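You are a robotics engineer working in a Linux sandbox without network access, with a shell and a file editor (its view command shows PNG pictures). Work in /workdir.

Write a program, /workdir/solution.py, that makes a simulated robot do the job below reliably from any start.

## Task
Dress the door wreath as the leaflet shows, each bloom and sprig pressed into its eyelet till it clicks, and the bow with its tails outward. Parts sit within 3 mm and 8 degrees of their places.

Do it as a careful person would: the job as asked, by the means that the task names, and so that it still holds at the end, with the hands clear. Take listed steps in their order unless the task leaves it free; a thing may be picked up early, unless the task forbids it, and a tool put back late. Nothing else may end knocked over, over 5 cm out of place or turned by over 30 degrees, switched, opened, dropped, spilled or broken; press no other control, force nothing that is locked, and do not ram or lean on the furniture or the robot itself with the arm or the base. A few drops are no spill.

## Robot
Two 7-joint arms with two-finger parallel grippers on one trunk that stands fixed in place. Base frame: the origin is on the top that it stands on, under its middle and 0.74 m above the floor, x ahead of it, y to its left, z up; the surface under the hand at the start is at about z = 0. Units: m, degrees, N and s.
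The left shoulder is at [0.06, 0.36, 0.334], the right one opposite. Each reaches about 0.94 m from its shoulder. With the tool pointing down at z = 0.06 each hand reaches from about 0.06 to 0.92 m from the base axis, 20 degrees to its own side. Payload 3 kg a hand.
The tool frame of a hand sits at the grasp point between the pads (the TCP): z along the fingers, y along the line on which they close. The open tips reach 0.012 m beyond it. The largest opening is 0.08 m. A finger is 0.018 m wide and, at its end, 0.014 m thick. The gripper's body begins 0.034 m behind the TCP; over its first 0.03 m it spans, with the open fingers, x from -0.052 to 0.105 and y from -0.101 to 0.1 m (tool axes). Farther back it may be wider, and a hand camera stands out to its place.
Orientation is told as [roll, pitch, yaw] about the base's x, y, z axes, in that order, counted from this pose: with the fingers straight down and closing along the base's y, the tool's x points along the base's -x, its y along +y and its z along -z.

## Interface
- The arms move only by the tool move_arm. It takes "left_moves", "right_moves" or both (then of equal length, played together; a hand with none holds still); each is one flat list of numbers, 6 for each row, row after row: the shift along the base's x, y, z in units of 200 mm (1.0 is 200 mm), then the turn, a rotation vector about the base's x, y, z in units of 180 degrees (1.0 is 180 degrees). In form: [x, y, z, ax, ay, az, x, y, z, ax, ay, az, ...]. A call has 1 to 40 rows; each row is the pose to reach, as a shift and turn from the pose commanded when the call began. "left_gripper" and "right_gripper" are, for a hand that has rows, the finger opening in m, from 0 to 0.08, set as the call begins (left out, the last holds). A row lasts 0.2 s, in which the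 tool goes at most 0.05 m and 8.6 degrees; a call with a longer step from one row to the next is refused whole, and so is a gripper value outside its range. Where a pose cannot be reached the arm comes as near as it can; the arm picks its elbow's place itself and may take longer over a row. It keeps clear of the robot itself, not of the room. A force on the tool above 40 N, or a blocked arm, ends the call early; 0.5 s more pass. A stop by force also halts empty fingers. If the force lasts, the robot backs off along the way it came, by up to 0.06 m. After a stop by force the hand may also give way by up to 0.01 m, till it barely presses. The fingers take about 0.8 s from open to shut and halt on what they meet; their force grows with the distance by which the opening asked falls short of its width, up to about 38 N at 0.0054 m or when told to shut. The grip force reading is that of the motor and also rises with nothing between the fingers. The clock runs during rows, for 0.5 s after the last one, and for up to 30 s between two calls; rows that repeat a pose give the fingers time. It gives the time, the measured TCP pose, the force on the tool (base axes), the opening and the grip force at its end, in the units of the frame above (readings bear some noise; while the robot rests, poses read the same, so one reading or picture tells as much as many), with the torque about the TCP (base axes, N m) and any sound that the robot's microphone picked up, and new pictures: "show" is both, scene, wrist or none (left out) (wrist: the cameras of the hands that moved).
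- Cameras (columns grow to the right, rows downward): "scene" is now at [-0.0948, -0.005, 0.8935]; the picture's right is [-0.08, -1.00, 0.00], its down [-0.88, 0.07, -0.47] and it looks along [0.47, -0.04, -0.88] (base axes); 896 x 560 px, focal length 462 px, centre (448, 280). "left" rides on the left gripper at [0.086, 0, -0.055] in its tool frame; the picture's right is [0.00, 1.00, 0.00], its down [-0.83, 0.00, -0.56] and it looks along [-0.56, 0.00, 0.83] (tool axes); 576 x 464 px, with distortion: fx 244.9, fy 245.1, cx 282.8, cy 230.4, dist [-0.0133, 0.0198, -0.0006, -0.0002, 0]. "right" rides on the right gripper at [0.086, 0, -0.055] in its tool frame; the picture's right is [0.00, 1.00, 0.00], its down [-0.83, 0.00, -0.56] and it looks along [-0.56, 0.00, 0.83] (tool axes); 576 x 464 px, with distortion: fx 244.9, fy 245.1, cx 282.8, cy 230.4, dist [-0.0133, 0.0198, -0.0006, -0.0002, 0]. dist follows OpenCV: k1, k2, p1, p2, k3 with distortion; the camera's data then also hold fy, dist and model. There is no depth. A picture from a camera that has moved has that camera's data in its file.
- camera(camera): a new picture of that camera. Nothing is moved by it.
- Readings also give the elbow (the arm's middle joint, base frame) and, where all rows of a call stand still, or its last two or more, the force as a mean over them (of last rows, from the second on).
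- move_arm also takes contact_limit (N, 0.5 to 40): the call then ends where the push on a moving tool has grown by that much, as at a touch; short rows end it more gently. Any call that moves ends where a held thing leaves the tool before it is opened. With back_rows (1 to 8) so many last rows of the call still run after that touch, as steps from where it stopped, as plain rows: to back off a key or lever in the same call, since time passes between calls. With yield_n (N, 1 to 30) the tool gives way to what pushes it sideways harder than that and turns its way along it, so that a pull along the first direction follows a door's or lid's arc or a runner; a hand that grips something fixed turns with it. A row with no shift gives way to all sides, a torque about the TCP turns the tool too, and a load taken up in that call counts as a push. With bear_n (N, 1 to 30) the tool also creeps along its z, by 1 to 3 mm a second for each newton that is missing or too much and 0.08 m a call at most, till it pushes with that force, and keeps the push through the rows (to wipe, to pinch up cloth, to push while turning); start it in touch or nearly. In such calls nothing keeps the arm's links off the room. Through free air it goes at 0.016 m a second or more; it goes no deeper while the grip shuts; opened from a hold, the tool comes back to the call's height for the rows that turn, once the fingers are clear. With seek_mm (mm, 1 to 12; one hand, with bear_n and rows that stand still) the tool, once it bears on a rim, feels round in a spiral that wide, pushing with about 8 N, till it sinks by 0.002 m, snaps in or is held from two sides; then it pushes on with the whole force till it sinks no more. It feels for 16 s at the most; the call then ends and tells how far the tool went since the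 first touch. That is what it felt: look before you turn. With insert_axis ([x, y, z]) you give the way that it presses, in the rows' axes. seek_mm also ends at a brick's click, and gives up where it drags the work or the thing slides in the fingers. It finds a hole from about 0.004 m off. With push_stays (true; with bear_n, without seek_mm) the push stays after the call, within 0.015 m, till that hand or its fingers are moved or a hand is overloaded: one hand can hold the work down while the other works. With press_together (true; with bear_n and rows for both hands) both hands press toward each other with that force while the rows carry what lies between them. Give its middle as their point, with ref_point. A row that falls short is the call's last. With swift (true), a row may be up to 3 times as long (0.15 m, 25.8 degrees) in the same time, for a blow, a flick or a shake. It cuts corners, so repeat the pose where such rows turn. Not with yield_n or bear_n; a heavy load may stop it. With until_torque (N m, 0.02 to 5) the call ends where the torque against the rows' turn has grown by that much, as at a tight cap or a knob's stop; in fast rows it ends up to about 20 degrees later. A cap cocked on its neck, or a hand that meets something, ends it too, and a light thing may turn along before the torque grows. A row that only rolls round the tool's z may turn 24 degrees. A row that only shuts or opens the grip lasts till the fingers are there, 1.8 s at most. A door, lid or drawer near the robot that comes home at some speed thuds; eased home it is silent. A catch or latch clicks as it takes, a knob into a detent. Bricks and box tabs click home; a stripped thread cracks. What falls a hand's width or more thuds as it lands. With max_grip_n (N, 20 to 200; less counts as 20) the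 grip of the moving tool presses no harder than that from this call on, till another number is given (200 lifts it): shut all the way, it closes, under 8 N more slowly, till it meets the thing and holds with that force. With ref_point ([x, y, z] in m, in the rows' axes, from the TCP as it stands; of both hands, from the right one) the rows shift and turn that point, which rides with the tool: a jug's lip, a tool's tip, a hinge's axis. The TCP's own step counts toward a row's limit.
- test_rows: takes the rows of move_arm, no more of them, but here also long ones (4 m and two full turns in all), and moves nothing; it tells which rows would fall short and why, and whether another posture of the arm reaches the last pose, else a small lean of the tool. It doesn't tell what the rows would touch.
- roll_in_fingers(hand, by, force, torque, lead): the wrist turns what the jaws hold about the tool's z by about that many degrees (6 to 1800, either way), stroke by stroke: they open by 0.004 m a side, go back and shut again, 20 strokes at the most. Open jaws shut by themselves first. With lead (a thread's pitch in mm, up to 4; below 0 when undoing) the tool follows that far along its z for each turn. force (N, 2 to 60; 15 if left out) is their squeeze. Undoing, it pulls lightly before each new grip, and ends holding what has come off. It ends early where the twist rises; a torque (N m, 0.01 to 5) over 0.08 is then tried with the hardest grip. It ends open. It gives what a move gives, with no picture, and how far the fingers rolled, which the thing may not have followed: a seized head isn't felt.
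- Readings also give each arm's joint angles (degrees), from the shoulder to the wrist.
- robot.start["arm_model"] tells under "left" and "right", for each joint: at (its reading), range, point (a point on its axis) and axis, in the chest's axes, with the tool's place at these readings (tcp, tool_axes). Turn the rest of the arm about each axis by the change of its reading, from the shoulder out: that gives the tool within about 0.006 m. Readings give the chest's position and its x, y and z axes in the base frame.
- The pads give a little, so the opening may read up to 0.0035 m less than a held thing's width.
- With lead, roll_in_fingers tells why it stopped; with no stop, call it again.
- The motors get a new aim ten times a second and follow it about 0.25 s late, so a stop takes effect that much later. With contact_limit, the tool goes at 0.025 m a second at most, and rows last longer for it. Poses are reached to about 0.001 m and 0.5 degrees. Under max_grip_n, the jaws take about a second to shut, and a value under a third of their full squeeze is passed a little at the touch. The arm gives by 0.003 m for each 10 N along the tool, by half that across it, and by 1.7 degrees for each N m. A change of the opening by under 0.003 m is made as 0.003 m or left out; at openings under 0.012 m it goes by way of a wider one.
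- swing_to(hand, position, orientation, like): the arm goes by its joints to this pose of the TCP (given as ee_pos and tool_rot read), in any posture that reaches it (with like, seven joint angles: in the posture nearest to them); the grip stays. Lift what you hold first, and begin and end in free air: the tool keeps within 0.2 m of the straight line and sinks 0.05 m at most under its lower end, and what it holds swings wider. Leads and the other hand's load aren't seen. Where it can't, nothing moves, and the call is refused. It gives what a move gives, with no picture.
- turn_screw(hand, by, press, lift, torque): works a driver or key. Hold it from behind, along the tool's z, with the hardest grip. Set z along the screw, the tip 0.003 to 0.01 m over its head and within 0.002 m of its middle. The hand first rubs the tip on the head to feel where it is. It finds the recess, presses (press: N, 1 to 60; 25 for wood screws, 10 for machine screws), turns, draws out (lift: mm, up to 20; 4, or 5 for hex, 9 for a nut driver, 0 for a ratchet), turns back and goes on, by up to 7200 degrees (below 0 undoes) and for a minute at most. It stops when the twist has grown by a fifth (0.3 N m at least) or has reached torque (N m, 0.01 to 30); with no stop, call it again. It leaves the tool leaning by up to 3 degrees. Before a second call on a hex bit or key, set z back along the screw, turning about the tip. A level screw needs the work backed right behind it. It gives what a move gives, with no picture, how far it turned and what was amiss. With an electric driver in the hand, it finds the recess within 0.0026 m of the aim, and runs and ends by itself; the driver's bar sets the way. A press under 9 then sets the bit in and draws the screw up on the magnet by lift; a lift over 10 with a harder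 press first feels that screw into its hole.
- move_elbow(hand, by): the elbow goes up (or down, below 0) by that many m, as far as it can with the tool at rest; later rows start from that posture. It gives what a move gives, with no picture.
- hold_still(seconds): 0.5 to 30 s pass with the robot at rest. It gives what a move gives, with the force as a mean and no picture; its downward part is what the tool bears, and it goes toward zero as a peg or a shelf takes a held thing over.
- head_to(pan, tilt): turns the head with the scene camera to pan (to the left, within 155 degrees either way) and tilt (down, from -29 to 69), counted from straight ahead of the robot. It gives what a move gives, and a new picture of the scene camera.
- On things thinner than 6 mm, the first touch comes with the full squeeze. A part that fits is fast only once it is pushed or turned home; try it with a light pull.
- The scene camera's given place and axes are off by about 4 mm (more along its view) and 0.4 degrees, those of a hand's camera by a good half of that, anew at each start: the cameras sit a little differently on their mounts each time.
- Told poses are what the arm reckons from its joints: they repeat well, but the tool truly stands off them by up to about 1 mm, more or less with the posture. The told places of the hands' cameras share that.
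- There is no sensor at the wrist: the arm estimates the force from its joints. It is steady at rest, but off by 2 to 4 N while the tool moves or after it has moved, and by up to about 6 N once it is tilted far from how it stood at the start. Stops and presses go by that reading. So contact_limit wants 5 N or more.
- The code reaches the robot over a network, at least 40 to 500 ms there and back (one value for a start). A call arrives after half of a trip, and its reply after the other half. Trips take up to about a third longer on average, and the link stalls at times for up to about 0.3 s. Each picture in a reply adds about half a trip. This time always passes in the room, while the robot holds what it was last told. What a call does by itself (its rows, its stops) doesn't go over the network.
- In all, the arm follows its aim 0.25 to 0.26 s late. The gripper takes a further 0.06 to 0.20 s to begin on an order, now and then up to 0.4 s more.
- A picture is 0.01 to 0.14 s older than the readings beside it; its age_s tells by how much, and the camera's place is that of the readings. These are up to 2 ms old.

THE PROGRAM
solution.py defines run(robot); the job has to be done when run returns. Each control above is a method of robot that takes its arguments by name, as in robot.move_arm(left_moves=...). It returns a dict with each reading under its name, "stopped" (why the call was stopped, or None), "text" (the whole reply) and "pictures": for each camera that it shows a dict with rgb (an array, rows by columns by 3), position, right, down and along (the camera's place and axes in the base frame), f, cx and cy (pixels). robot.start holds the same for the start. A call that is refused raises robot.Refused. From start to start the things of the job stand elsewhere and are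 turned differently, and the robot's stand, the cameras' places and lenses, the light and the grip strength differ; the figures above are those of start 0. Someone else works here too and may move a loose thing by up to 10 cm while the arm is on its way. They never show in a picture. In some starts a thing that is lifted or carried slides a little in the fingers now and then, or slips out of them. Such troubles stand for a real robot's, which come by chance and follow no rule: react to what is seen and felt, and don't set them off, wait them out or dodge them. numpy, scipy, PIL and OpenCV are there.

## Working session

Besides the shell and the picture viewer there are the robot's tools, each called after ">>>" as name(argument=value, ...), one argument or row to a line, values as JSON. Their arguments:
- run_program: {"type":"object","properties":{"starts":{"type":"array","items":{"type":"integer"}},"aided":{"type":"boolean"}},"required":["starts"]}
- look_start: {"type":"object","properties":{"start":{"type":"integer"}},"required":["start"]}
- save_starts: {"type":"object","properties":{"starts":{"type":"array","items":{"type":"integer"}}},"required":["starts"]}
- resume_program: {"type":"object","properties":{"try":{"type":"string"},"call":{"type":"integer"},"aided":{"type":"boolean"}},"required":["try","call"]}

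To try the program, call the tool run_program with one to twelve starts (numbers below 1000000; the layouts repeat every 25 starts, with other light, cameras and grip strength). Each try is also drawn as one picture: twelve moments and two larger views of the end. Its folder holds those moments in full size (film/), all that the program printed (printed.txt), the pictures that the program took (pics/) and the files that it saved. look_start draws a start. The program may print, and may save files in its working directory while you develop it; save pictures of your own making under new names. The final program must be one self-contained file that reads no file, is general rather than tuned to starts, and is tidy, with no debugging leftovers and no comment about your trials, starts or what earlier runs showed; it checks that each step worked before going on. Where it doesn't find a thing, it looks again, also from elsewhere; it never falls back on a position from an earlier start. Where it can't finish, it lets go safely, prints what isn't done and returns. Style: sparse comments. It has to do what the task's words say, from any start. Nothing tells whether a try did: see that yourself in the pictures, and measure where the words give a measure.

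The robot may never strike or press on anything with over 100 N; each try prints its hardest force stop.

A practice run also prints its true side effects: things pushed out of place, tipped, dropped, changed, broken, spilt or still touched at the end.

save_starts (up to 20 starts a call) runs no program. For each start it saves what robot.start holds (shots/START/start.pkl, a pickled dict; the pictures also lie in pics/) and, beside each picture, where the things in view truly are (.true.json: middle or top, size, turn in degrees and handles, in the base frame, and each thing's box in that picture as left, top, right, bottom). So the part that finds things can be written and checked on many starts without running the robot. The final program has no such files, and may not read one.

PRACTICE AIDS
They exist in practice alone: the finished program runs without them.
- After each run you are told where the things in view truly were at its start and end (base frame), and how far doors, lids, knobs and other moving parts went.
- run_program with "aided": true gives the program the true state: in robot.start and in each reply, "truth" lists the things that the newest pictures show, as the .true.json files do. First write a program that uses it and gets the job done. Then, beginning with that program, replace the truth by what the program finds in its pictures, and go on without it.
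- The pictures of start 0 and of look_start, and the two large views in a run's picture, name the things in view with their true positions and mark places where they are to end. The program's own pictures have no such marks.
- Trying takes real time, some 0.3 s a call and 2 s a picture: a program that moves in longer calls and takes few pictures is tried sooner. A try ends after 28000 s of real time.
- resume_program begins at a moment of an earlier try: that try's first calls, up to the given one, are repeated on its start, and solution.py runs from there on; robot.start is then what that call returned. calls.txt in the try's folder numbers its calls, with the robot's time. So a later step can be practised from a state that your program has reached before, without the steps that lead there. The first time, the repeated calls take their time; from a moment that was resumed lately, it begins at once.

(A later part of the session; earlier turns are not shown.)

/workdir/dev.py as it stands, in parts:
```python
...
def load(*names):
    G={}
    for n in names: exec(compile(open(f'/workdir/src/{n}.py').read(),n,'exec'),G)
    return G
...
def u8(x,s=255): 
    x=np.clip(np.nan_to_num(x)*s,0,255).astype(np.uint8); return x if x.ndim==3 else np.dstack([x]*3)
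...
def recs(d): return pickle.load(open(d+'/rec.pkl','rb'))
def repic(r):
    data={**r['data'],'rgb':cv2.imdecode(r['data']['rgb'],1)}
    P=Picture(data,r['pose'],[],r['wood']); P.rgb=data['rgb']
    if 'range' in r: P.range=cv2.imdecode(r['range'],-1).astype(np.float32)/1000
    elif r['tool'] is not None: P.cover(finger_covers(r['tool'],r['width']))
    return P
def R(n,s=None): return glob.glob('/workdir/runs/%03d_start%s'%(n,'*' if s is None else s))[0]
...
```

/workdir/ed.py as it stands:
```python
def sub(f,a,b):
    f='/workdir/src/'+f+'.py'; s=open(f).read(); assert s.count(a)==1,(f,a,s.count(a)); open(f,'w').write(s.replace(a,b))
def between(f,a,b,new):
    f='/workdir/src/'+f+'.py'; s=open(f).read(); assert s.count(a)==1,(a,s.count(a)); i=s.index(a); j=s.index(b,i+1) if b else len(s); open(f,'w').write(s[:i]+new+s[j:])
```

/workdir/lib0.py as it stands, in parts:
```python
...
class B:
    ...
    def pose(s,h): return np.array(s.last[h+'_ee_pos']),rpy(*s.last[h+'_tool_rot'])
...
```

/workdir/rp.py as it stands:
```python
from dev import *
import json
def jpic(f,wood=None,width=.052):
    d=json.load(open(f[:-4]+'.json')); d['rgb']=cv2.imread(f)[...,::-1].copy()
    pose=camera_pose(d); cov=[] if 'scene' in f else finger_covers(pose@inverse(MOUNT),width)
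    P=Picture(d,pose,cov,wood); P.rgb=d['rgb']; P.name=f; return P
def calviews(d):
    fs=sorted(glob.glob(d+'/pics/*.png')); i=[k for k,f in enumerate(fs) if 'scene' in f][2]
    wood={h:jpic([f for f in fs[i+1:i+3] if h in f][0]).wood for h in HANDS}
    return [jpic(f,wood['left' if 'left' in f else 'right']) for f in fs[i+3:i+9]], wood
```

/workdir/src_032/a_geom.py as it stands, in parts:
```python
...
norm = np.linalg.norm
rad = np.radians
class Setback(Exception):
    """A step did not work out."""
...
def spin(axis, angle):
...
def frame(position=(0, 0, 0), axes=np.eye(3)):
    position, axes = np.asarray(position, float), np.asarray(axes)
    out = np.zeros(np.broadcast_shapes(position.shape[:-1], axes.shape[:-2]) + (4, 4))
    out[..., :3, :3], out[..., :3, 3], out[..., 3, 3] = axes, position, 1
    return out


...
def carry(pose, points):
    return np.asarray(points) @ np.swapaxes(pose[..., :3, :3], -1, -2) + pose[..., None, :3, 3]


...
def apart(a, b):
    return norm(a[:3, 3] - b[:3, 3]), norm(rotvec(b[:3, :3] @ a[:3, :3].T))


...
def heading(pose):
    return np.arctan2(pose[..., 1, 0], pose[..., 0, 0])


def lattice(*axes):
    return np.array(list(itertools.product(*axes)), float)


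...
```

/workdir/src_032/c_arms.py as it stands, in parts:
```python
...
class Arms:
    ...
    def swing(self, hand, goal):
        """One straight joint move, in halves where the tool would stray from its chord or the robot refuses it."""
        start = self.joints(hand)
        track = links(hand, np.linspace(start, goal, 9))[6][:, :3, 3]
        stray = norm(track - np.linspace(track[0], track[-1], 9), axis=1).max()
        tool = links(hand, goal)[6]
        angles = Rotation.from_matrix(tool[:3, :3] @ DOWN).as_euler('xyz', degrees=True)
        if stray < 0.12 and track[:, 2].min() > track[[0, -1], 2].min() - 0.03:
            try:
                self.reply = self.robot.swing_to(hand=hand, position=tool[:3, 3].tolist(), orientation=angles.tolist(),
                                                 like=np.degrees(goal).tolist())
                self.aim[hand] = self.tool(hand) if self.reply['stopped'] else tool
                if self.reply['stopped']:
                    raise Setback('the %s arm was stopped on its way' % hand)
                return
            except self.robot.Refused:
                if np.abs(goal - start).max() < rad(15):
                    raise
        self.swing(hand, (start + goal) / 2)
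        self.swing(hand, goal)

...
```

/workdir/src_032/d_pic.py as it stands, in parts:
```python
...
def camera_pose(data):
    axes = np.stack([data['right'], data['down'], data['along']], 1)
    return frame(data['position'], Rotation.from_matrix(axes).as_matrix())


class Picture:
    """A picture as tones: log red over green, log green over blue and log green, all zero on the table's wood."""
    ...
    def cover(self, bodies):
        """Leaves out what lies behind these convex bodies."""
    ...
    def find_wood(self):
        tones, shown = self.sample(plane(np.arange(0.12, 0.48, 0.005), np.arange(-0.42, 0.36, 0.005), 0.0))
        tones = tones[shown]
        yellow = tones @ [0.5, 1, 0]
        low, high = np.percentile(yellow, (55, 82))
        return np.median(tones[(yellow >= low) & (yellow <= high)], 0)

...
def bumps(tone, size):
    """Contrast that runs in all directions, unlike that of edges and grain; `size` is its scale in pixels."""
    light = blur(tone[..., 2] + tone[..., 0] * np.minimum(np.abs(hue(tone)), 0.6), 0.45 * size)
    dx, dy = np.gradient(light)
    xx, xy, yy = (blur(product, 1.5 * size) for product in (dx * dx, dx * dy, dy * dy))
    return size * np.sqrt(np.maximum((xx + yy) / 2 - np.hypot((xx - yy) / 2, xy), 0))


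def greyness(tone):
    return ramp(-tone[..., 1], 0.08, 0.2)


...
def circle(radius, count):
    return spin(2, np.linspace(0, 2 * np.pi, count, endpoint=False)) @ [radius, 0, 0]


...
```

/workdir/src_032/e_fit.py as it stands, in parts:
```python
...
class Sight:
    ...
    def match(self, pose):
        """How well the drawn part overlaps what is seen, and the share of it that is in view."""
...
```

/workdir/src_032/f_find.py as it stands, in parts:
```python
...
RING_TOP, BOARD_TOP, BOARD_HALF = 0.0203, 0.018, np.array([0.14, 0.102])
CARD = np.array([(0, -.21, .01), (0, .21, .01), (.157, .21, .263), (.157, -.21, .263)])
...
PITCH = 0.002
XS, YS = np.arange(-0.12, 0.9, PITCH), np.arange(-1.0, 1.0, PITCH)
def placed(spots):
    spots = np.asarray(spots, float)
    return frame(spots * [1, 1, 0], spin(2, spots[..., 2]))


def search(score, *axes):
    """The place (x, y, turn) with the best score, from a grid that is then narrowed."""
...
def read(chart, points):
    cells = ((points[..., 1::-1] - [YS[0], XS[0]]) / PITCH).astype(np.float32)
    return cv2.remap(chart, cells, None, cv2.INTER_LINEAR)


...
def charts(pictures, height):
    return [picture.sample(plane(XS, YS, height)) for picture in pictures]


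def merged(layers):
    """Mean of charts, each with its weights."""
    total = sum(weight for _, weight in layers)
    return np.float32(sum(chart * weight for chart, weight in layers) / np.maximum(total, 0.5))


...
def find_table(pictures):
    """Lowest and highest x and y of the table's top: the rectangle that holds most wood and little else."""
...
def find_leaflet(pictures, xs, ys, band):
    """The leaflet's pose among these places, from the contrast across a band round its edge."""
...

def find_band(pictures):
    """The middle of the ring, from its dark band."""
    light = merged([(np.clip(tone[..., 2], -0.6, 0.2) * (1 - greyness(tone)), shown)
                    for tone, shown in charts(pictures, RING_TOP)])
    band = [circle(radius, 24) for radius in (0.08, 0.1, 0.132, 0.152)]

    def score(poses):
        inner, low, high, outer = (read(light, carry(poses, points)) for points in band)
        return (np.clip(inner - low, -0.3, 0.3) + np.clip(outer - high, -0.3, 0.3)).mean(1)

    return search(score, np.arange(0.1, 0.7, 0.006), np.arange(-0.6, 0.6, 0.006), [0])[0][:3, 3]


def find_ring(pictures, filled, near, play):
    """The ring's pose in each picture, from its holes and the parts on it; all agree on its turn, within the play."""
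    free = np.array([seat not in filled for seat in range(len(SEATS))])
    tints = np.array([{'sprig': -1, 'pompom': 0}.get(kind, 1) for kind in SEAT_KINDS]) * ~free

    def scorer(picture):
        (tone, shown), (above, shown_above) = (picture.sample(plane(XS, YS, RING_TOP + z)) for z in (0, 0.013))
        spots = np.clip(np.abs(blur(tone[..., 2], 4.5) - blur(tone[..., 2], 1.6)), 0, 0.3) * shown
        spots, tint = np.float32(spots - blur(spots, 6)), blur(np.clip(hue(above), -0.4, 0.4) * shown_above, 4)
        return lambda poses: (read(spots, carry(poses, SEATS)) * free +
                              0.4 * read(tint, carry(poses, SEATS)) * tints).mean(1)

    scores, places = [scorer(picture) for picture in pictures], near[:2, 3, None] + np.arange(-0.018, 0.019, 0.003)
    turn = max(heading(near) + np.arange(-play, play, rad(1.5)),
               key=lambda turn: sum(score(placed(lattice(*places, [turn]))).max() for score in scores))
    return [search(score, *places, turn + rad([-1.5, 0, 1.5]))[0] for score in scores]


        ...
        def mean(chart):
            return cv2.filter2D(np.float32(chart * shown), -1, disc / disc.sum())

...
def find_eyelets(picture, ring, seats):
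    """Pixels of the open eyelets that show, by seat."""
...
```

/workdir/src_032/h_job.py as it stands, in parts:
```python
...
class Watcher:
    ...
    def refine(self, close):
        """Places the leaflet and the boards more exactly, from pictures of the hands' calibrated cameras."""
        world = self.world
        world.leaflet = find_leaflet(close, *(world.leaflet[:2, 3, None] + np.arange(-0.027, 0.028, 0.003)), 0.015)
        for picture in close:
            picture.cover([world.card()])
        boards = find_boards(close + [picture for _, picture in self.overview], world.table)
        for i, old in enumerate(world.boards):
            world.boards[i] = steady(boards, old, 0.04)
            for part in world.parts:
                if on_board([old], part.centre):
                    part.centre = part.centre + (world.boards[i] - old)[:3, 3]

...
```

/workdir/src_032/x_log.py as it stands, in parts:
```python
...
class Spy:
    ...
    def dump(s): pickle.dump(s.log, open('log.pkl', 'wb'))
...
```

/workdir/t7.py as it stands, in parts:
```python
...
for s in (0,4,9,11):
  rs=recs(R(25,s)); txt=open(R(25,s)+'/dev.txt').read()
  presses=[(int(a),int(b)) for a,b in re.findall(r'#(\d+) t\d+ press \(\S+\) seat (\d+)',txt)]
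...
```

View /workdir/v/a.png

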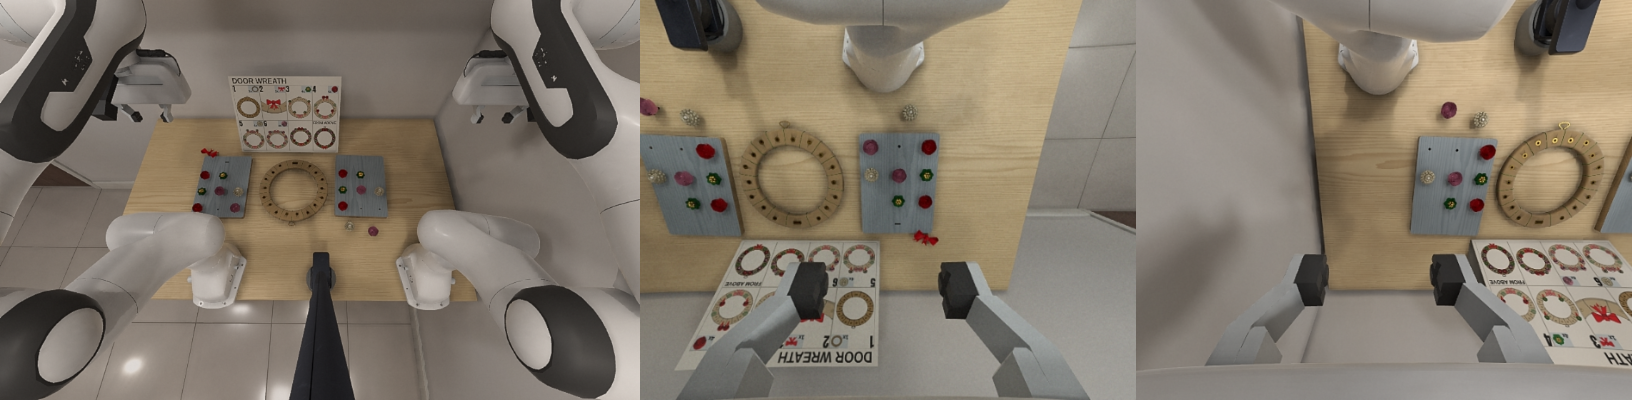

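```bash
cd /workdir && cat off.py; ls runs | sed 's/_.*//' | uniq -c | tr '\n' ' '; ls runs/030_start52/pics | head -12 | tr '\n' ' '; nproc
```

```text
import runpy,sys,time,os,pickle,glob
from mock import Mock
from util import log
import numpy as np
def job(n):
    d=os.getcwd(); os.chdir('/tmp'); G=runpy.run_path('/workdir/solution.py'); os.chdir(d)
    G=G['run'].__globals__
    L=log(glob.glob(f'/workdir/runs/01[67]_start{n}')[0]); T=list({tuple(t['centre']):t for _,o in L for t in o['truth']}.values())
    m=Mock(G,n); J=G['Job'](G['Spy'](m))
    o=dict(L[1][1]); o['pictures']={**o['pictures'],**L[0][1]['pictures']}; m.o=o; J.arms.reply=o
    J.rest={h:J.arms.joints(h) for h in G['HANDS']}; J.arms.aim={h:J.arms.tool(h) for h in G['HANDS']}
    J.survey(); W=J.world
    W.ring=G['find_ring']([J.picture(c) for c in ('scene','left','right')],set(),W.ring,np.pi)[0]
    return G,J,T
      1 002       1 004       1 005       1 006       1 007       1 008       1 009       1 010       1 011       1 012       3 013       1 014       1 015       6 016      10 017       1 018       1 019       1 020       2 021       1 022       1 023       4 024      12 025      12 026      12 027      12 028      12 029      12 030       1 031       4 032      12 033      12 034       1 035 000_left.json 000_left.png 000_right.json 000_right.png 000_scene.json 000_scene.png 001_scene.json 001_scene.png 007_scene.json 007_scene.png 008_left.json 008_left.png 2
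```

```bash
cd /workdir && cat >> rp.py <<'E'
_rs=recs(R(30,52)); _i=[k for k,r in enumerate(_rs) if r['camera']=='scene'][1]
RANGE={r['camera']:repic(r).range for r in _rs[_i:_i+3]}
def overviews(d):
    fs=sorted(glob.glob(d+'/pics/*.png')); out=[]; wood={}
    for i,f in enumerate(fs):
        if 'scene' in f and i>3 and i+2<len(fs) and fs[i+1][:-8]==fs[i+2][:-9]:
            P=[]
            for g,c in zip(fs[i:i+3],('scene','left','right')):
                j=json.load(open(g[:-4]+'.json')); j['rgb']=cv2.imread(g)[...,::-1].copy()
                p=Picture(j,camera_pose(j),[],np.zeros(3,np.float32)); p.range=RANGE[c].copy()
                if c not in wood: wood[c]=p.find_wood()
                p.wood=wood[c]; p.tone-=p.wood; p.rgb=j['rgb']; p.name=g; P.append(p)
            out.append((P,fs[i+3:i+9]))
    return out
E
cat > t12.py <<'E'
from rp import *
data=[]
for d in sorted(sum([glob.glob('runs/%03d_*'%n) for n in (26,27,28,29,30,33,34,35)],[])):
    O=overviews(d)
    if not O: print(d,'none'); continue
    P,fs=O[0]; w={'left':P[1].wood,'right':P[2].wood}
    V=[jpic(f,w['left' if 'left' in f else 'right']) for f in fs if 'scene' not in f]
    if len(V)<6: print(d,'few'); continue
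    s=V[0].pose[:3,:3]@[0,-.07,1]; aim=V[0].pose[:3,3]+s*(RING_TOP-V[0].pose[2,3])/s[2]
    if '115' in d: aim[1]+=.025
    rings=find_ring(V,set(),frame(aim*[1,1,0]),np.pi); c=np.mean([r[:3,3] for r in rings],0)
    (_,right),(far,left)=find_table(P)
    lf=find_leaflet(P[:1],np.arange(far-.34,far-.08,.007),np.arange(right,left,.007),.045); card=carry(lf,CARD.mean(0)+(CARD-CARD.mean(0))*1.06)
    errs=[]
    for P,_ in O:
        for p in P: p.cover([card])
        errs.append(np.round((find_band(P)-c)[:2]*1e3).astype(int).tolist())
    data.append((d,c,heading(rings[0]),card)); print(d,errs,flush=True)
pickle.dump(data,open('band.pkl','wb'))
E
timeout 570 python t12.py
```

```text
runs/026_start0 [[-5, 4], [4, 2]]
runs/026_start11 [[-6, -5], [6, -7]]
runs/026_start13 [[1, -19], [1, -19], [-6, 0]]
runs/026_start18 [[-3, -3], [3, -1], [3, -1], [3, 0], [2, 0], [3, 0], [3, 0], [3, 0], [3, 0], [3, 0], [3, 0]]
runs/026_start19 [[-4, -4], [9, -1]]
runs/026_start2 [[-2, 3], [-7, -7]]
runs/026_start21 [[-7, 3], [0, -7]]
runs/026_start3 [[-5, 2], [-6, 1]]
runs/026_start4 [[-4, -15], [3, -5]]
runs/026_start5 [[-5, 11], [-5, 11], [-5, 11], [3, -4]]
runs/026_start6 [[-6, 5], [-3, -4]]
runs/026_start9 [[-2, -12], [8, 1]]
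runs/027_start26 [[-3, -9], [-3, -2]]
runs/027_start30 [[-6, -4], [2, -10]]
runs/027_start32 [[1, 5], [1, -9], [-1, 2], [4, -8], [3, -8]]
runs/027_start33 [[-7, 2], [-6, 3]]
runs/027_start35 [[1, -12], [0, -5]]
runs/027_start37 [[-3, -7], [-5, -8]]
runs/027_start39 [[-7, -4], [8, -4]]
runs/027_start40 [[-8, -6], [-3, 1]]
runs/027_start41 [[-8, -12], [0, -8]]
runs/027_start42 [[2, -18], [-2, -3]]
runs/027_start43 [[2, -16], [-4, -2]]
runs/027_start45 [[-12, -13], [-8, -12], [-12, -7], [-4, -7], [-11, -11], [-10, -12], [-12, -7], [-12, -7], [-12, -7], [-12, -7]]
runs/028_start25 [[-2, -21], [-1, 0]]
runs/028_start29 [[-1, -3], [-1, 1]]
runs/028_start32 [[1, 6], [5, -8]]
runs/028_start36 [[-5, -7], [-8, 19], [3, -9]]
runs/028_start44 [[-2, -15], [6, -3]]
runs/028_start45 [[-7, -18], [-5, -10]]
runs/028_start46 [[-8, -9], [3, -9], [1, -10], [-9, -8], [1, -10]]
runs/028_start47 [[0, -6], [-4, 0]]
runs/028_start48 [[-10, -5], [1, -2]]
runs/028_start49 [[1, 5], [0, -16], [4, -3]]
runs/028_start55 [[-5, -8], [1, -7], [1, -10]]
runs/028_start68 [[-4, -13], [2, 17]]
runs/029_start50 [[3, -16], [-3, 3]]
runs/029_start51 [[-1, 2], [0, -11], [1, -6]]
runs/029_start53 [[-6, -6], [-1, -5]]
runs/029_start56 [[-6, 0], [-2, -7]]
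runs/029_start59 [[1, -16], [1, -10]]
runs/029_start61 [[-6, -7], [-1, -15], [-2, -15]]
runs/029_start63 [[-3, -19], [-4, -5]]
runs/029_start70 [[-5, -7], [-4, -5]]
runs/029_start71 none
runs/029_start74 [[-6, 9], [-9, 6], [-8, 2], [3, -2]]
runs/029_start80 [[-4, -6], [-3, -8]]
runs/029_start93 [[-5, -10], [-7, -7], [-9, -4]]
runs/030_start52 [[-1, 18], [-4, -8]]
runs/030_start54 [[-7, -3], [4, -5]]
runs/030_start57 [[-9, -9], [-1, -13], [1, -13]]
runs/030_start58 [[-3, 13], [-2, 1]]
runs/030_start60 [[1, 18], [4, -2]]
runs/030_start62 [[-2, -16], [-1, -3]]
runs/030_start64 [[-5, -1], [6, -1]]
runs/030_start65 [[7, -12], [5, -4]]
runs/030_start66 [[-5, -16], [-6, -13], [-10, -17], [-6, -18], [-3, -9]]
runs/030_start67 [[-6, -10], [-3, 2]]
runs/030_start71 [[-7, 5], [0, -10]]
runs/030_start99 [[-4, 15], [-9, 14], [-1, 7], [-6, -1]]
runs/033_start100 [[-6, -7]]
runs/033_start101 [[2, 20], [-7, 4], [0, 16]]
runs/033_start102 [[-4, 13]]
runs/033_start103 [[-5, 2], [-8, 5]]
runs/033_start104 [[-5, -18]]
runs/033_start105 [[-6, -6]]
runs/033_start106 [[-9, -7]]
runs/033_start107 [[-11, 7], [-11, 6]]
runs/033_start108 [[-5, 10]]
runs/033_start109 [[-3, 10]]
runs/033_start110 [[3, 18]]
runs/033_start111 [[-12, 0]]
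runs/034_start112 [[-6, -9]]
runs/034_start113 [[-2, -5], [-6, -4], [-5, -2]]
runs/034_start114 [[-12, -5]]
runs/034_start115 [[0, -24], [-2, -26], [1, -23], [-1, -24], [-1, -26]]
runs/034_start116 [[1, 15], [-2, -11]]
runs/034_start117 [[-2, -4]]
runs/034_start118 [[-13, -10], [-12, -10], [-13, -10], [0, -23]]
runs/034_start119 [[0, -17]]
runs/034_start120 [[-4, -18], [-1, -17]]
runs/034_start121 [[-9, -2]]
runs/034_start122 [[-4, -6]]
runs/034_start123 [[-2, -3]]
runs/035_start124 [[-9, 1], [-6, 3], [-4, 3], [-6, 3]]
```

```bash
cd /workdir && cat > t13.py <<'E'
from rp import *
data=pickle.load(open('band.pkl','rb')); out=[]
for d,c,h,card in data:
    for k,(P,_) in enumerate(overviews(d)):
        if k>2: break
        for p in P: p.cover([card])
        C=charts(P,RING_TOP)
        light=merged([(np.clip(t[...,2],-.6,.2)*(1-greyness(t)),s) for t,s in C])
        rough=merged([(np.minimum(bumps(t,1.0),.04),s) for t,s in C])
        rough2=merged([(np.minimum(bumps(t,1.5),.04),s) for t,s in C])
        red=merged([(np.clip(t[...,0],-.1,.15),s) for t,s in C])
        out.append((d,k,c,[x.astype(np.float16) for x in (light,rough,rough2,red)]))
pickle.dump(out,open('/tmp/band2.pkl','wb'))
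sel=[o for o in out if o[1]==0 and any(s in o[0] for s in ('115','101','104','start25'))]+[o for o in out if o[1]==1][-2:]
rows=[]
for d,k,c,ch in sel:
    i,j=int((c[0]-XS[0])/PITCH),int((c[1]-YS[0])/PITCH); w=np.s_[i-100:i+100,j-100:j+100]
    l,r,r2,rd=[x[w].astype(float) for x in ch]
    rows.append(np.vstack([u8((l+.6)/.8),u8(r/.04),u8(r2/.04),u8((rd+.1)/.25)]))
sv('a',np.hstack(rows))
E
timeout 570 python t13.py
```

```text
(no output)
```

View /workdir/v/a.png

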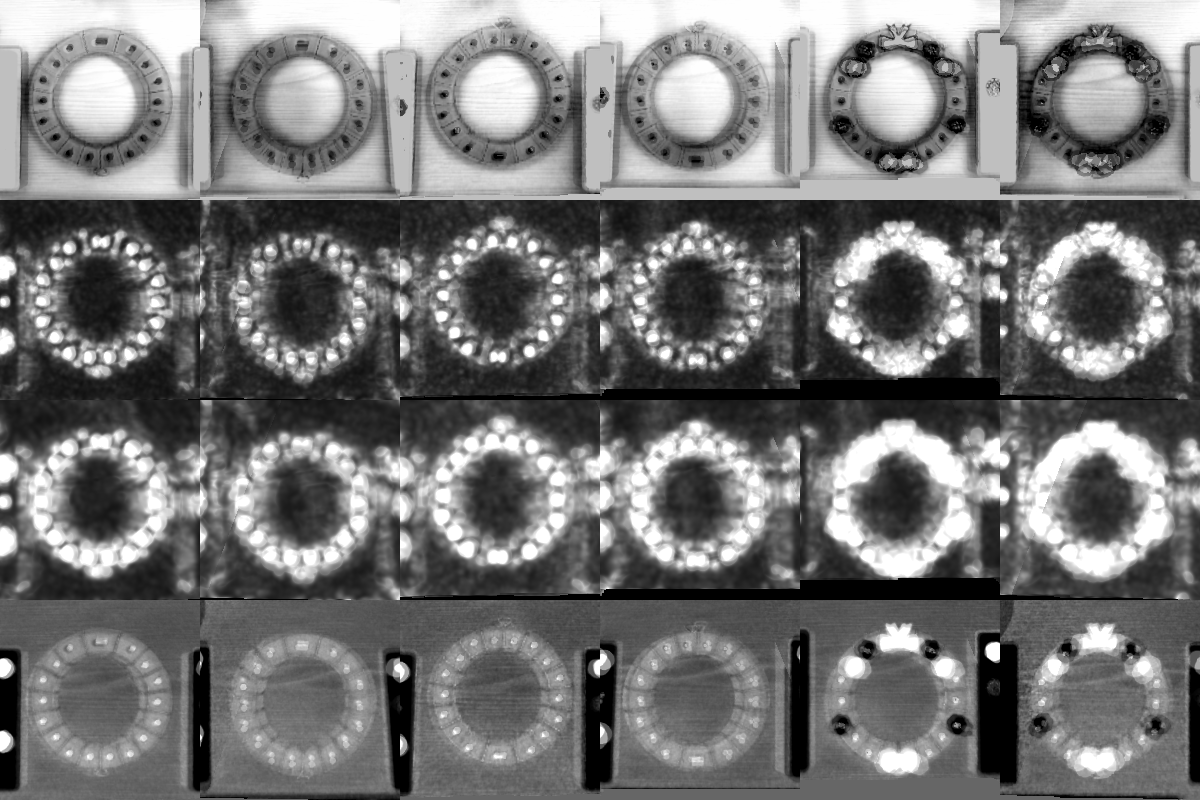

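```bash
cd /workdir && cat > t14.py <<'E'
from rp import *
out=pickle.load(open('/tmp/band2.pkl','rb'))
def fb(rough,rs=(.085,.118,.151),n=48):
    band=[circle(r,n) for r in rs]
    def score(poses):
        inner,middle,outer=(read(rough,carry(poses,p)) for p in band)
        return (2*middle-inner-outer).mean(1)
    spots=lattice(np.arange(.1,.7,.006),np.arange(-.6,.6,.006),[0]); sc=np.concatenate([score(placed(spots[i:i+8000])) for i in range(0,len(spots),8000)])
    b=spots[sc.argmax()]; far=norm(spots-b,axis=1)>.035
    return search(score,b[0]+np.array([-.006,0,.006]),b[1]+np.array([-.006,0,.006]),[0])[0][:3,3], sc[far].max()/sc.max()
for name,idx in (('1.0',1),('1.5',2)):
    E=[];M=[];K=[]
    for d,k,c,ch in out:
        p,m=fb(ch[idx].astype(np.float32)); E.append((p-c)[:2]*1e3); M.append(m); K.append(k)
    E,M,K=map(np.array,(E,M,K))
    print(name,'first: max',np.abs(E[K==0]).max(0),'rms',E[K==0].std(0),'later max',np.abs(E[K>0]).max(0),'rival',np.percentile(M[K==0],[50,100]),np.percentile(M[K>0],[50,100]))
E
timeout 570 python t14.py
```

```text
1.0 first: max [ 9.4148 11.5067] rms [3.4396 3.7616] later max [19.2924 13.9786] rival [0.5938 0.7573] [0.4184 0.6786]
1.5 first: max [15.5424 15.1169] rms [4.9382 6.7381] later max [27.1674 18.0403] rival [0.5129 0.6359] [0.6528 0.9881]
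```

```bash
cd /workdir && sed -n 285,313p runs/034_start116/calls.txt | tr '\n' '|'; echo; echo; sed -n 150,181p runs/034_start113/calls.txt | tr '\n' '|'; echo; echo; sed -n 365,385p runs/034_start113/calls.txt | tr '\n' '|'; echo; ls runs/034_start116/pics | grep png | awk -F_ '$1>280 && $1<350' | tr '\n' ' '; echo;  ls runs/034_start113/pics | grep png | awk -F_ '$1>150 && $1<200' | tr '\n' ' '; cp solution.py /tmp/sol_033.py; cat > solution.py <<'E'
def run(robot):
    print(robot.start['text'][:1500])
E
```

```text
285 540.3 s move_arm|286 541.7 s move_arm|287 542.9 s move_arm|288 544.3 s move_arm|289 561.6 s move_arm|290 563.1 s move_arm|291 563.9 s move_arm|292 565.6 s move_arm|293 566.9 s move_arm|294 568.3 s move_arm|295 571.2 s swing_to|296 572.0 s move_arm|297 577.5 s swing_to|298 578.4 s move_arm|299 587.8 s swing_to|300 589.1 s move_arm|301 590.1 s test_rows|302 591.5 s move_arm|303 592.7 s test_rows|304 595.1 s move_arm|305 596.7 s move_arm|306 598.0 s move_arm|307 599.4 s move_arm|308 601.4 s swing_to|309 602.7 s move_arm|310 604.1 s move_arm|311 606.1 s swing_to|312 608.1 s swing_to|313 609.4 s head_to|

150 336.0 s test_rows|151 337.5 s move_arm|152 337.8 s test_rows|153 340.3 s move_arm|154 341.6 s move_arm|155 343.0 s move_arm|156 344.5 s move_arm|157 347.2 s swing_to|158 347.4 s test_rows|159 348.4 s move_arm|160 349.9 s move_arm|161 351.1 s move_arm|162 352.4 s move_arm|163 354.1 s move_arm|164 355.0 s move_arm|165 356.3 s move_arm|166 357.5 s move_arm|167 359.0 s move_arm|168 370.0 s swing_to|169 371.3 s move_arm|170 371.9 s test_rows|171 373.2 s move_arm|172 373.5 s test_rows|173 376.0 s move_arm|174 377.2 s move_arm|175 378.7 s move_arm|176 380.2 s move_arm|177 382.0 s swing_to|178 382.9 s move_arm|179 384.4 s move_arm|180 388.7 s swing_to|181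 389.9 s head_to|

365 730.7 s move_arm|366 732.5 s move_arm|367 734.0 s move_arm|368 735.5 s move_arm|369 737.8 s swing_to|370 738.0 s test_rows|371 739.1 s move_arm|372 740.6 s move_arm|373 741.9 s move_arm|374 743.2 s move_arm|375 748.3 s move_arm|376 750.0 s move_arm|377 750.8 s move_arm|378 752.1 s move_arm|379 753.4 s move_arm|380 754.9 s move_arm|381 756.0 s move_arm|382 757.0 s move_arm|383 759.3 s swing_to|384 761.2 s swing_to|385 762.4 s head_to|
281_right.png 284_right.png 286_right.png 288_right.png 293_right.png 301_right.png 306_left.png 313_right.png 315_right.png 317_right.png 323_right.png 329_right.png 330_right.png 339_right.png 341_right.png 343_right.png 345_right.png 347_right.png 
152_right.png 155_right.png 157_right.png 160_right.png 162_right.png 167_right.png 172_right.png 173_right.png 180_right.png 183_right.png 185_right.png 190_right.png 193_right.png 194_right.png 
```

>>> resume_program(
  try="034_start116",
  call=308,
)

```text
start 116: the program ran to its end; ended at 599 s after 0 calls; force stops 0; side effects: none; picture: runs/036_start116/film.png
truly, at the start (base frame, m): wreath ring middle [0.366, -0.075, 0.01], turned -89.0 degrees; leaf sprig middle [0.331, 0.264, 0.025], turned -87.0 degrees; wreath rose middle [0.265, -0.274, 0.027], turned -93.0 degrees; pompom flower middle [0.329, -0.422, 0.025], turned -93.0 degrees; wreath rose middle [0.266, 0.117, 0.027], turned -87.0 degrees; leaf sprig middle [0.523, 0.278, 0.013], turned -60.0 degrees; wreath rose middle [0.333, -0.35, 0.027], turned -93.0 degrees; pompom flower middle [0.078, 0.163, 0.019], turned -62.0 degrees; wreath rose middle [0.403, 0.267, 0.027], turned -87.0 degrees; leaf sprig middle [0.337, -0.278, 0.025], turned -93.0 degrees;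 wreath rose middle [0.156, 0.228, 0.021], turned -113.0 degrees; pompom flower middle [0.338, 0.12, 0.025], turned -87.0 degrees; wreath rose middle [0.257, -0.418, 0.027], turned -93.0 degrees; leaf sprig middle [0.405, -0.354, 0.025], turned -93.0 degrees; wreath rose middle [0.334, 0.192, 0.027], turned -87.0 degrees; wreath rose middle [0.409, -0.282, 0.027], turned -93.0 degrees
truly, at the end (base frame, m): wreath ring middle [0.364, -0.073, 0.01], turned -89.0 degrees; leaf sprig middle [0.396, 0.042, 0.027], turned -111.0 degrees; wreath rose middle [0.284, -0.162, 0.029], turned -18.0 degrees; pompom flower middle [0.329, -0.422, 0.025], turned -93.0 degrees; wreath rose middle [0.266, 0.117, 0.027], turned -87.0 degrees; leaf sprig middle [0.398, -0.187, 0.027], turned 164.0 degrees; wreath rose middle [0.333, -0.35, 0.027], turned -93.0 degrees; pompom flower middle [0.128, 0.172, 0.014], turned -55.0 degrees; wreath rose middle [0.467, -0.052, 0.029], turned -130.0 degrees; leaf sprig middle [0.251, -0.137, 0.027], turned -164.0 degrees; wreath rose middle [0.257, -0.418, 0.027], turned -93.0 degrees; wreath bow middle [0.225, -0.074, 0.023], turned -89.0 degrees; bloom board middle [0.37, 0.194, 0.009], turned -87.0 degrees
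time: 599.4
left_ee_pos: [0.2699, 0.3597, 0.4995]
left_tool_rot: [0.0, 15.1, 0.0]
left_force: [2.8, -3.4, -1.4]
left_ft_torque: [0.34, 0.72, -0.01]
left_grip_width: 0.0444
left_finger_force: 0.0
left_joint angles: [0.0, -50.9, 0.0, 134.5, 0.0, 111.6, 0.0]
left_elbow: [-0.133, 0.3601, 0.597]
right_ee_pos: [0.1404, 0.157, 0.1032]
right_tool_rot: [-0.2, -10.3, 111.7]
right_force: [1.8, 0.3, -0.5]
right_ft_torque: [-0.1, 0.25, 0.05]
right_grip_width: 0.0
right_finger_force: 22.6
right_joint angles: [22.3, 30.8, 52.1, 135.3, -47.1, 23.3, 0.2]
right_elbow: [0.2249, -0.2218, 0.5799]
chest position: [0.0003, -0.0, 0.334]
chest axes: [[1.0, -0.0002, -0.0001], [0.0002, 1.0, 0.0], [0.0001, 0.0, 1.0]]
head pan, tilt: [0.1, 65.0]
stopped (right hand): the held thing left the tool; the commanded pose is now the measured one
```

>>> resume_program(
  try="034_start113",
  call=177,
)

```text
start 113: the program ran to its end; ended at 382 s after 0 calls; force stops 0; side effects: none; picture: runs/037_start113/film.png
truly, at the start (base frame, m): wreath ring middle [0.355, 0.122, 0.01], turned -88.0 degrees; wreath rose middle [0.257, -0.078, 0.027], turned -90.0 degrees; pompom flower middle [0.329, -0.222, 0.025], turned -90.0 degrees; wreath rose middle [0.259, 0.333, 0.027], turned -91.0 degrees; leaf sprig middle [0.405, 0.402, 0.025], turned -91.0 degrees; wreath rose middle [0.329, -0.15, 0.027], turned -90.0 degrees; pompom flower middle [0.261, 0.405, 0.025], turned -91.0 degrees; wreath rose middle [0.407, 0.474, 0.027], turned -91.0 degrees; leaf sprig middle [0.329, -0.078, 0.025], turned -90.0 degrees; pompom flower middle [0.331, 0.331, 0.025], turned -91.0 degrees; wreath rose middle [0.167, -0.124, 0.021], turned 100.0 degrees; leaf sprig middle [0.401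, -0.15, 0.025], turned -90.0 degrees; wreath rose middle [0.333, 0.403, 0.027], turned -91.0 degrees; pompom flower middle [0.181, -0.223, 0.019], turned 124.0 degrees; wreath rose middle [0.401, -0.078, 0.027], turned -90.0 degrees; wreath bow middle [0.467, 0.4, 0.021], turned -91.0 degrees
truly, at the end (base frame, m): wreath ring middle [0.355, 0.123, 0.01], turned -88.0 degrees; leaf sprig middle [0.393, 0.01, 0.027], turned -161.0 degrees; wreath rose middle [0.257, -0.078, 0.027], turned -90.0 degrees; pompom flower middle [0.329, -0.222, 0.025], turned -90.0 degrees; wreath rose middle [0.259, 0.333, 0.027], turned -91.0 degrees; leaf sprig middle [0.405, 0.402, 0.025], turned -91.0 degrees; wreath rose middle [0.329, -0.15, 0.027], turned -90.0 degrees; pompom flower middle [0.261, 0.405, 0.025], turned -91.0 degrees; wreath rose middle [0.407, 0.474, 0.027], turned -91.0 degrees; leaf sprig middle [0.333, -0.035, 0.019], turned 46.0 degrees; pompom flower middle [0.331, 0.331, 0.025], turned -91.0 degrees; wreath rose middle [0.167, -0.124, 0.021], turned 100.0 degrees; leaf sprig middle [0.244, 0.055, 0.027], turned -114.0 degrees; wreath rose middle [0.333, 0.403, 0.027], turned -91.0 degrees; pompom flower middle [0.181, -0.223, 0.019], turned 124.0 degrees; wreath rose middle [0.401, -0.078, 0.027], turned -90.0 degrees
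time: 382.0
left_ee_pos: [0.2702, 0.3603, 0.4999]
left_tool_rot: [-0.2, 14.8, -0.1]
left_force: [-0.8, 1.7, 0.1]
left_ft_torque: [-0.23, -0.2, 0.14]
left_grip_width: 0.0446
left_finger_force: 0.1
left_joint angles: [0.1, -51.1, -0.2, 134.5, 0.0, 111.4, 0.0]
left_elbow: [-0.134, 0.3608, 0.5969]
right_ee_pos: [0.3481, -0.0402, 0.1126]
right_tool_rot: [0.5, 0.1, -156.2]
right_force: [1.0, -0.5, 2.8]
right_ft_torque: [0.25, 0.05, -0.03]
right_grip_width: 0.0
right_finger_force: 30.4
right_joint angles: [48.5, 6.0, -0.5, 150.7, -1.1, 23.4, -154.7]
right_elbow: [0.137, -0.2739, 0.6402]
chest position: [-0.0, -0.0001, 0.3338]
chest axes: [[1.0, 0.0001, 0.0], [-0.0001, 1.0, 0.0], [0.0, 0.0, 1.0]]
head pan, tilt: [0.0, 65.0]
stopped (right hand): the held thing left the tool; the commanded pose is now the measured one
```

```bash
cd /workdir && cat ed.py && python - <<'E'
from ed import *
between('f_find','def find_band(','def find_ring(','''def find_band(pictures):
    """The middle of the ring, from the circle of its eyelets and the parts in them."""
    rough = merged([(np.minimum(bumps(tone, 1.0), 0.04), shown) for tone, shown in charts(pictures, RING_TOP)])
    circles = [circle(radius, 48) for radius in (0.085, 0.118, 0.151)]

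    def score(poses):
        inner, middle, outer = (read(rough, carry(poses, points)) for points in circles)
        return (2 * middle - inner - outer).mean(1)

    return search(score, np.arange(0.1, 0.7, 0.006), np.arange(-0.6, 0.6, 0.006), [0])[0][:3, 3]


''')
sub('f_find','np.arange(-0.018, 0.019, 0.003)','np.arange(-0.027, 0.028, 0.003)')
sub('c_arms',"""raise Setback('the %s arm was stopped on its way' % hand)""","""raise Setback('the %s arm was stopped on its way: %s' % (hand, self.reply['stopped']))""")
E
sed -n '/^def find_band/,/^def on_board/p' src/f_find.py; python build.py x_dev
cat > t15.py <<'E'
from rp import *
import time
data=pickle.load(open('band.pkl','rb')); worst=[]
for d,c,h,card in data[::2]+[x for x in data if '115' in x[0]]:
    P,fs=overviews(d)[0]
    for p in P: p.cover([card])
    w={'left':P[1].wood,'right':P[2].wood}
    V=[jpic(f,w['left' if 'left' in f else 'right']) for f in fs]
    m=find_band(P); t=time.time(); rings=find_ring(V,set(),frame(m),np.pi); t=time.time()-t
    seen=[len(find_eyelets(p,r,range(17))) for p,r in zip(V,rings)]
    print(d[5:],np.round(np.abs([(r[:2,3]-m[:2])*1e3 for r in rings]).max()),round(np.degrees((heading(rings[0])-h+np.pi)%(2*np.pi)-np.pi),1),min(seen),round(t,1),end=' | ',flush=True)
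E
timeout 560 python t15.py
```

```text
def sub(f,a,b):
    f='/workdir/src/'+f+'.py'; s=open(f).read(); assert s.count(a)==1,(f,a,s.count(a)); open(f,'w').write(s.replace(a,b))
def between(f,a,b,new):
    f='/workdir/src/'+f+'.py'; s=open(f).read(); assert s.count(a)==1,(a,s.count(a)); i=s.index(a); j=s.index(b,i+1) if b else len(s); open(f,'w').write(s[:i]+new+s[j:])
def find_band(pictures):
    """The middle of the ring, from the circle of its eyelets and the parts in them."""
    rough = merged([(np.minimum(bumps(tone, 1.0), 0.04), shown) for tone, shown in charts(pictures, RING_TOP)])
    circles = [circle(radius, 48) for radius in (0.085, 0.118, 0.151)]

    def score(poses):
        inner, middle, outer = (read(rough, carry(poses, points)) for points in circles)
        return (2 * middle - inner - outer).mean(1)

    return search(score, np.arange(0.1, 0.7, 0.006), np.arange(-0.6, 0.6, 0.006), [0])[0][:3, 3]


def find_ring(pictures, filled, near, play):
    """The ring's pose in each picture, from its holes and the parts on it; all agree on its turn, within the play."""
    free = np.array([seat not in filled for seat in range(len(SEATS))])
    tints = np.array([{'sprig': -1, 'pompom': 0}.get(kind, 1) for kind in SEAT_KINDS]) * ~free

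    def scorer(picture):
        (tone, shown), (above, shown_above) = (picture.sample(plane(XS, YS, RING_TOP + z)) for z in (0, 0.013))
        spots = np.clip(np.abs(blur(tone[..., 2], 4.5) - blur(tone[..., 2], 1.6)), 0, 0.3) * shown
        spots, tint = np.float32(spots - blur(spots, 6)), blur(np.clip(hue(above), -0.4, 0.4) * shown_above, 4)
        return lambda poses: (read(spots, carry(poses, SEATS)) * free +
                              0.4 * read(tint, carry(poses, SEATS)) * tints).mean(1)

    scores, places = [scorer(picture) for picture in pictures], near[:2, 3, None] + np.arange(-0.027, 0.028, 0.003)
    turn = max(heading(near) + np.arange(-play, play, rad(1.5)),
               key=lambda turn: sum(score(placed(lattice(*places, [turn]))).max() for score in scores))
    return [search(score, *places, turn + rad([-1.5, 0, 1.5]))[0] for score in scores]


def on_board(boards, points, margin=0.0):
026_start0 12.0 0.0 14 1.3 | 026_start13 4.0 -0.1 13 1.3 | 026_start19 5.0 -0.2 13 1.3 | 026_start21 6.0 0.0 14 1.3 | 026_start4 16.0 -0.7 14 1.3 | 026_start6 4.0 0.0 14 1.3 | 027_start26 5.0 0.0 14 1.3 | 027_start32 8.0 0.0 13 1.4 | 027_start35 5.0 0.0 14 1.4 | 027_start39 6.0 0.0 14 1.4 | 027_start41 7.0 -0.4 13 1.3 | 027_start43 7.0 0.0 14 1.3 | 028_start25 9.0 -0.1 13 1.4 | 028_start32 8.0 -0.1 14 1.4 | 028_start44 4.0 0.0 14 1.4 | 028_start46 5.0 -0.1 14 1.3 | 028_start48 7.0 -0.8 14 1.3 | 028_start55 5.0 0.0 13 1.2 | 029_start50 8.0 0.1 13 1.3 | 029_start53 5.0 0.0 14 1.3 | 029_start59 5.0 0.0 13 1.3 | 029_start63 4.0 0.0 13 1.2 | 029_start74 6.0 0.0 14 1.2 | 029_start93 8.0 0.1 13 1.3 | 030_start54 5.0 0.0 14 1.3 | 030_start58 6.0 0.0 14 1.2 | 030_start62 6.0 0.0 13 1.2 | 030_start65 10.0 -0.1 14 1.3 | 030_start67 8.0 0.0 15 1.3 | 030_start99 7.0 0.0 12 1.3 |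 033_start101 7.0 0.0 14 1.3 | 033_start103 8.0 0.3 14 1.3 | 033_start105 5.0 0.0 12 1.3 | 033_start107 5.0 0.0 14 1.3 | 033_start109 12.0 -0.1 15 1.3 | 033_start111 9.0 0.0 14 1.2 | 034_start113 3.0 -0.1 14 1.3 | 034_start115 9.0 -0.1 13 1.3 | 034_start117 6.0 0.1 14 1.2 | 034_start119 10.0 0.1 14 1.3 | 034_start121 7.0 -0.1 13 1.3 | 034_start123 7.0 0.0 14 1.3 | 034_start115 9.0 -0.1 13 1.3 | 
```

```bash
cd /workdir && cat > t16.py <<'E'
from rp import *
import re
bad=0;N=0;E=[]
for d in sorted(sum([glob.glob('runs/%03d_*'%n) for n in (28,29,30)],[])):
    try: rs=recs(d)
    except Exception: continue
    filled=set()
    for l in open(d+'/dev.txt'):
        m=re.match(r'#(\d+) .*press .* seat (\d+) .*=====',l)
        if m: filled.add(int(m[2]))
        m=re.match(r'#(\d+) .*survey .* ring \[ *(\S+) +(\S+?) *\] (\S+)',l)
        if m and filled:
            n=int(m[1]); ring=placed([float(m[2])/1e3,float(m[3])/1e3,rad(float(m[4]))])
            i=max(k for k,r in enumerate(rs) if r['n']<=n); s=max(k for k in range(i) if rs[k]['camera']=='scene')
            mid=find_band([repic(r) for r in rs[s:i]]); close=repic(rs[i])
            got=find_ring([close],filled,frame(mid,ring[:3,:3]@spin(2,.2)),rad(36))[0]
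            e=apart(got,ring); E.append((norm(mid-ring[:3,3])*1e3,e[0]*1e3,np.degrees(e[1]),len(filled)))
            if e[0]>.003 or e[1]>rad(1.5) or E[-1][0]>14: print(d,n,np.round(E[-1],1))
E=np.array(E); print(len(E),np.percentile(E,[50,90,100],axis=0))
E
timeout 560 python t16.py
```

```text
runs/028_start25 473 [ 3.2  4.4  0.9 17. ]
runs/028_start32 420 [ 6.3  3.3  2.1 17. ]
runs/028_start36 175 [ 5.1  0.7 40.   3. ]
runs/028_start46 287 [2.8 9.7 6.1 4. ]
runs/028_start46 584 [ 2.1 48.2 28.9  4. ]
runs/028_start47 436 [ 6.4  3.   0.1 17. ]
runs/028_start49 297 [ 2.8 34.4  4.9  9. ]
runs/028_start55 345 [ 2.5 32.8 17.9 10. ]
runs/028_start55 558 [ 5.8  3.   0.7 17. ]
runs/029_start50 497 [ 7.5  3.7  0.6 17. ]
runs/029_start56 468 [10.1  3.6  0.2 17. ]
runs/029_start70 446 [ 1.3  3.6  0.  17. ]
runs/029_start80 495 [ 1.1  4.5  0.7 17. ]
runs/029_start93 445 [ 4.9  4.2  0.5 17. ]
runs/030_start52 426 [ 2.3  4.2  0.5 17. ]
runs/030_start57 474 [16.6  0.9  0.1 17. ]
runs/030_start58 421 [ 5.8  3.   0.6 17. ]
runs/030_start64 415 [ 2.1  3.2  0.1 17. ]
runs/030_start65 408 [19.2  4.2  0.2 17. ]
runs/030_start99 528 [ 6.6  3.9  1.3 17. ]
52 [[ 4.8417  1.9635  0.375  17.    ]
 [ 9.6316  4.3466  2.0502 17.    ]
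 [19.2049 48.1766 39.9592 17.    ]]
```

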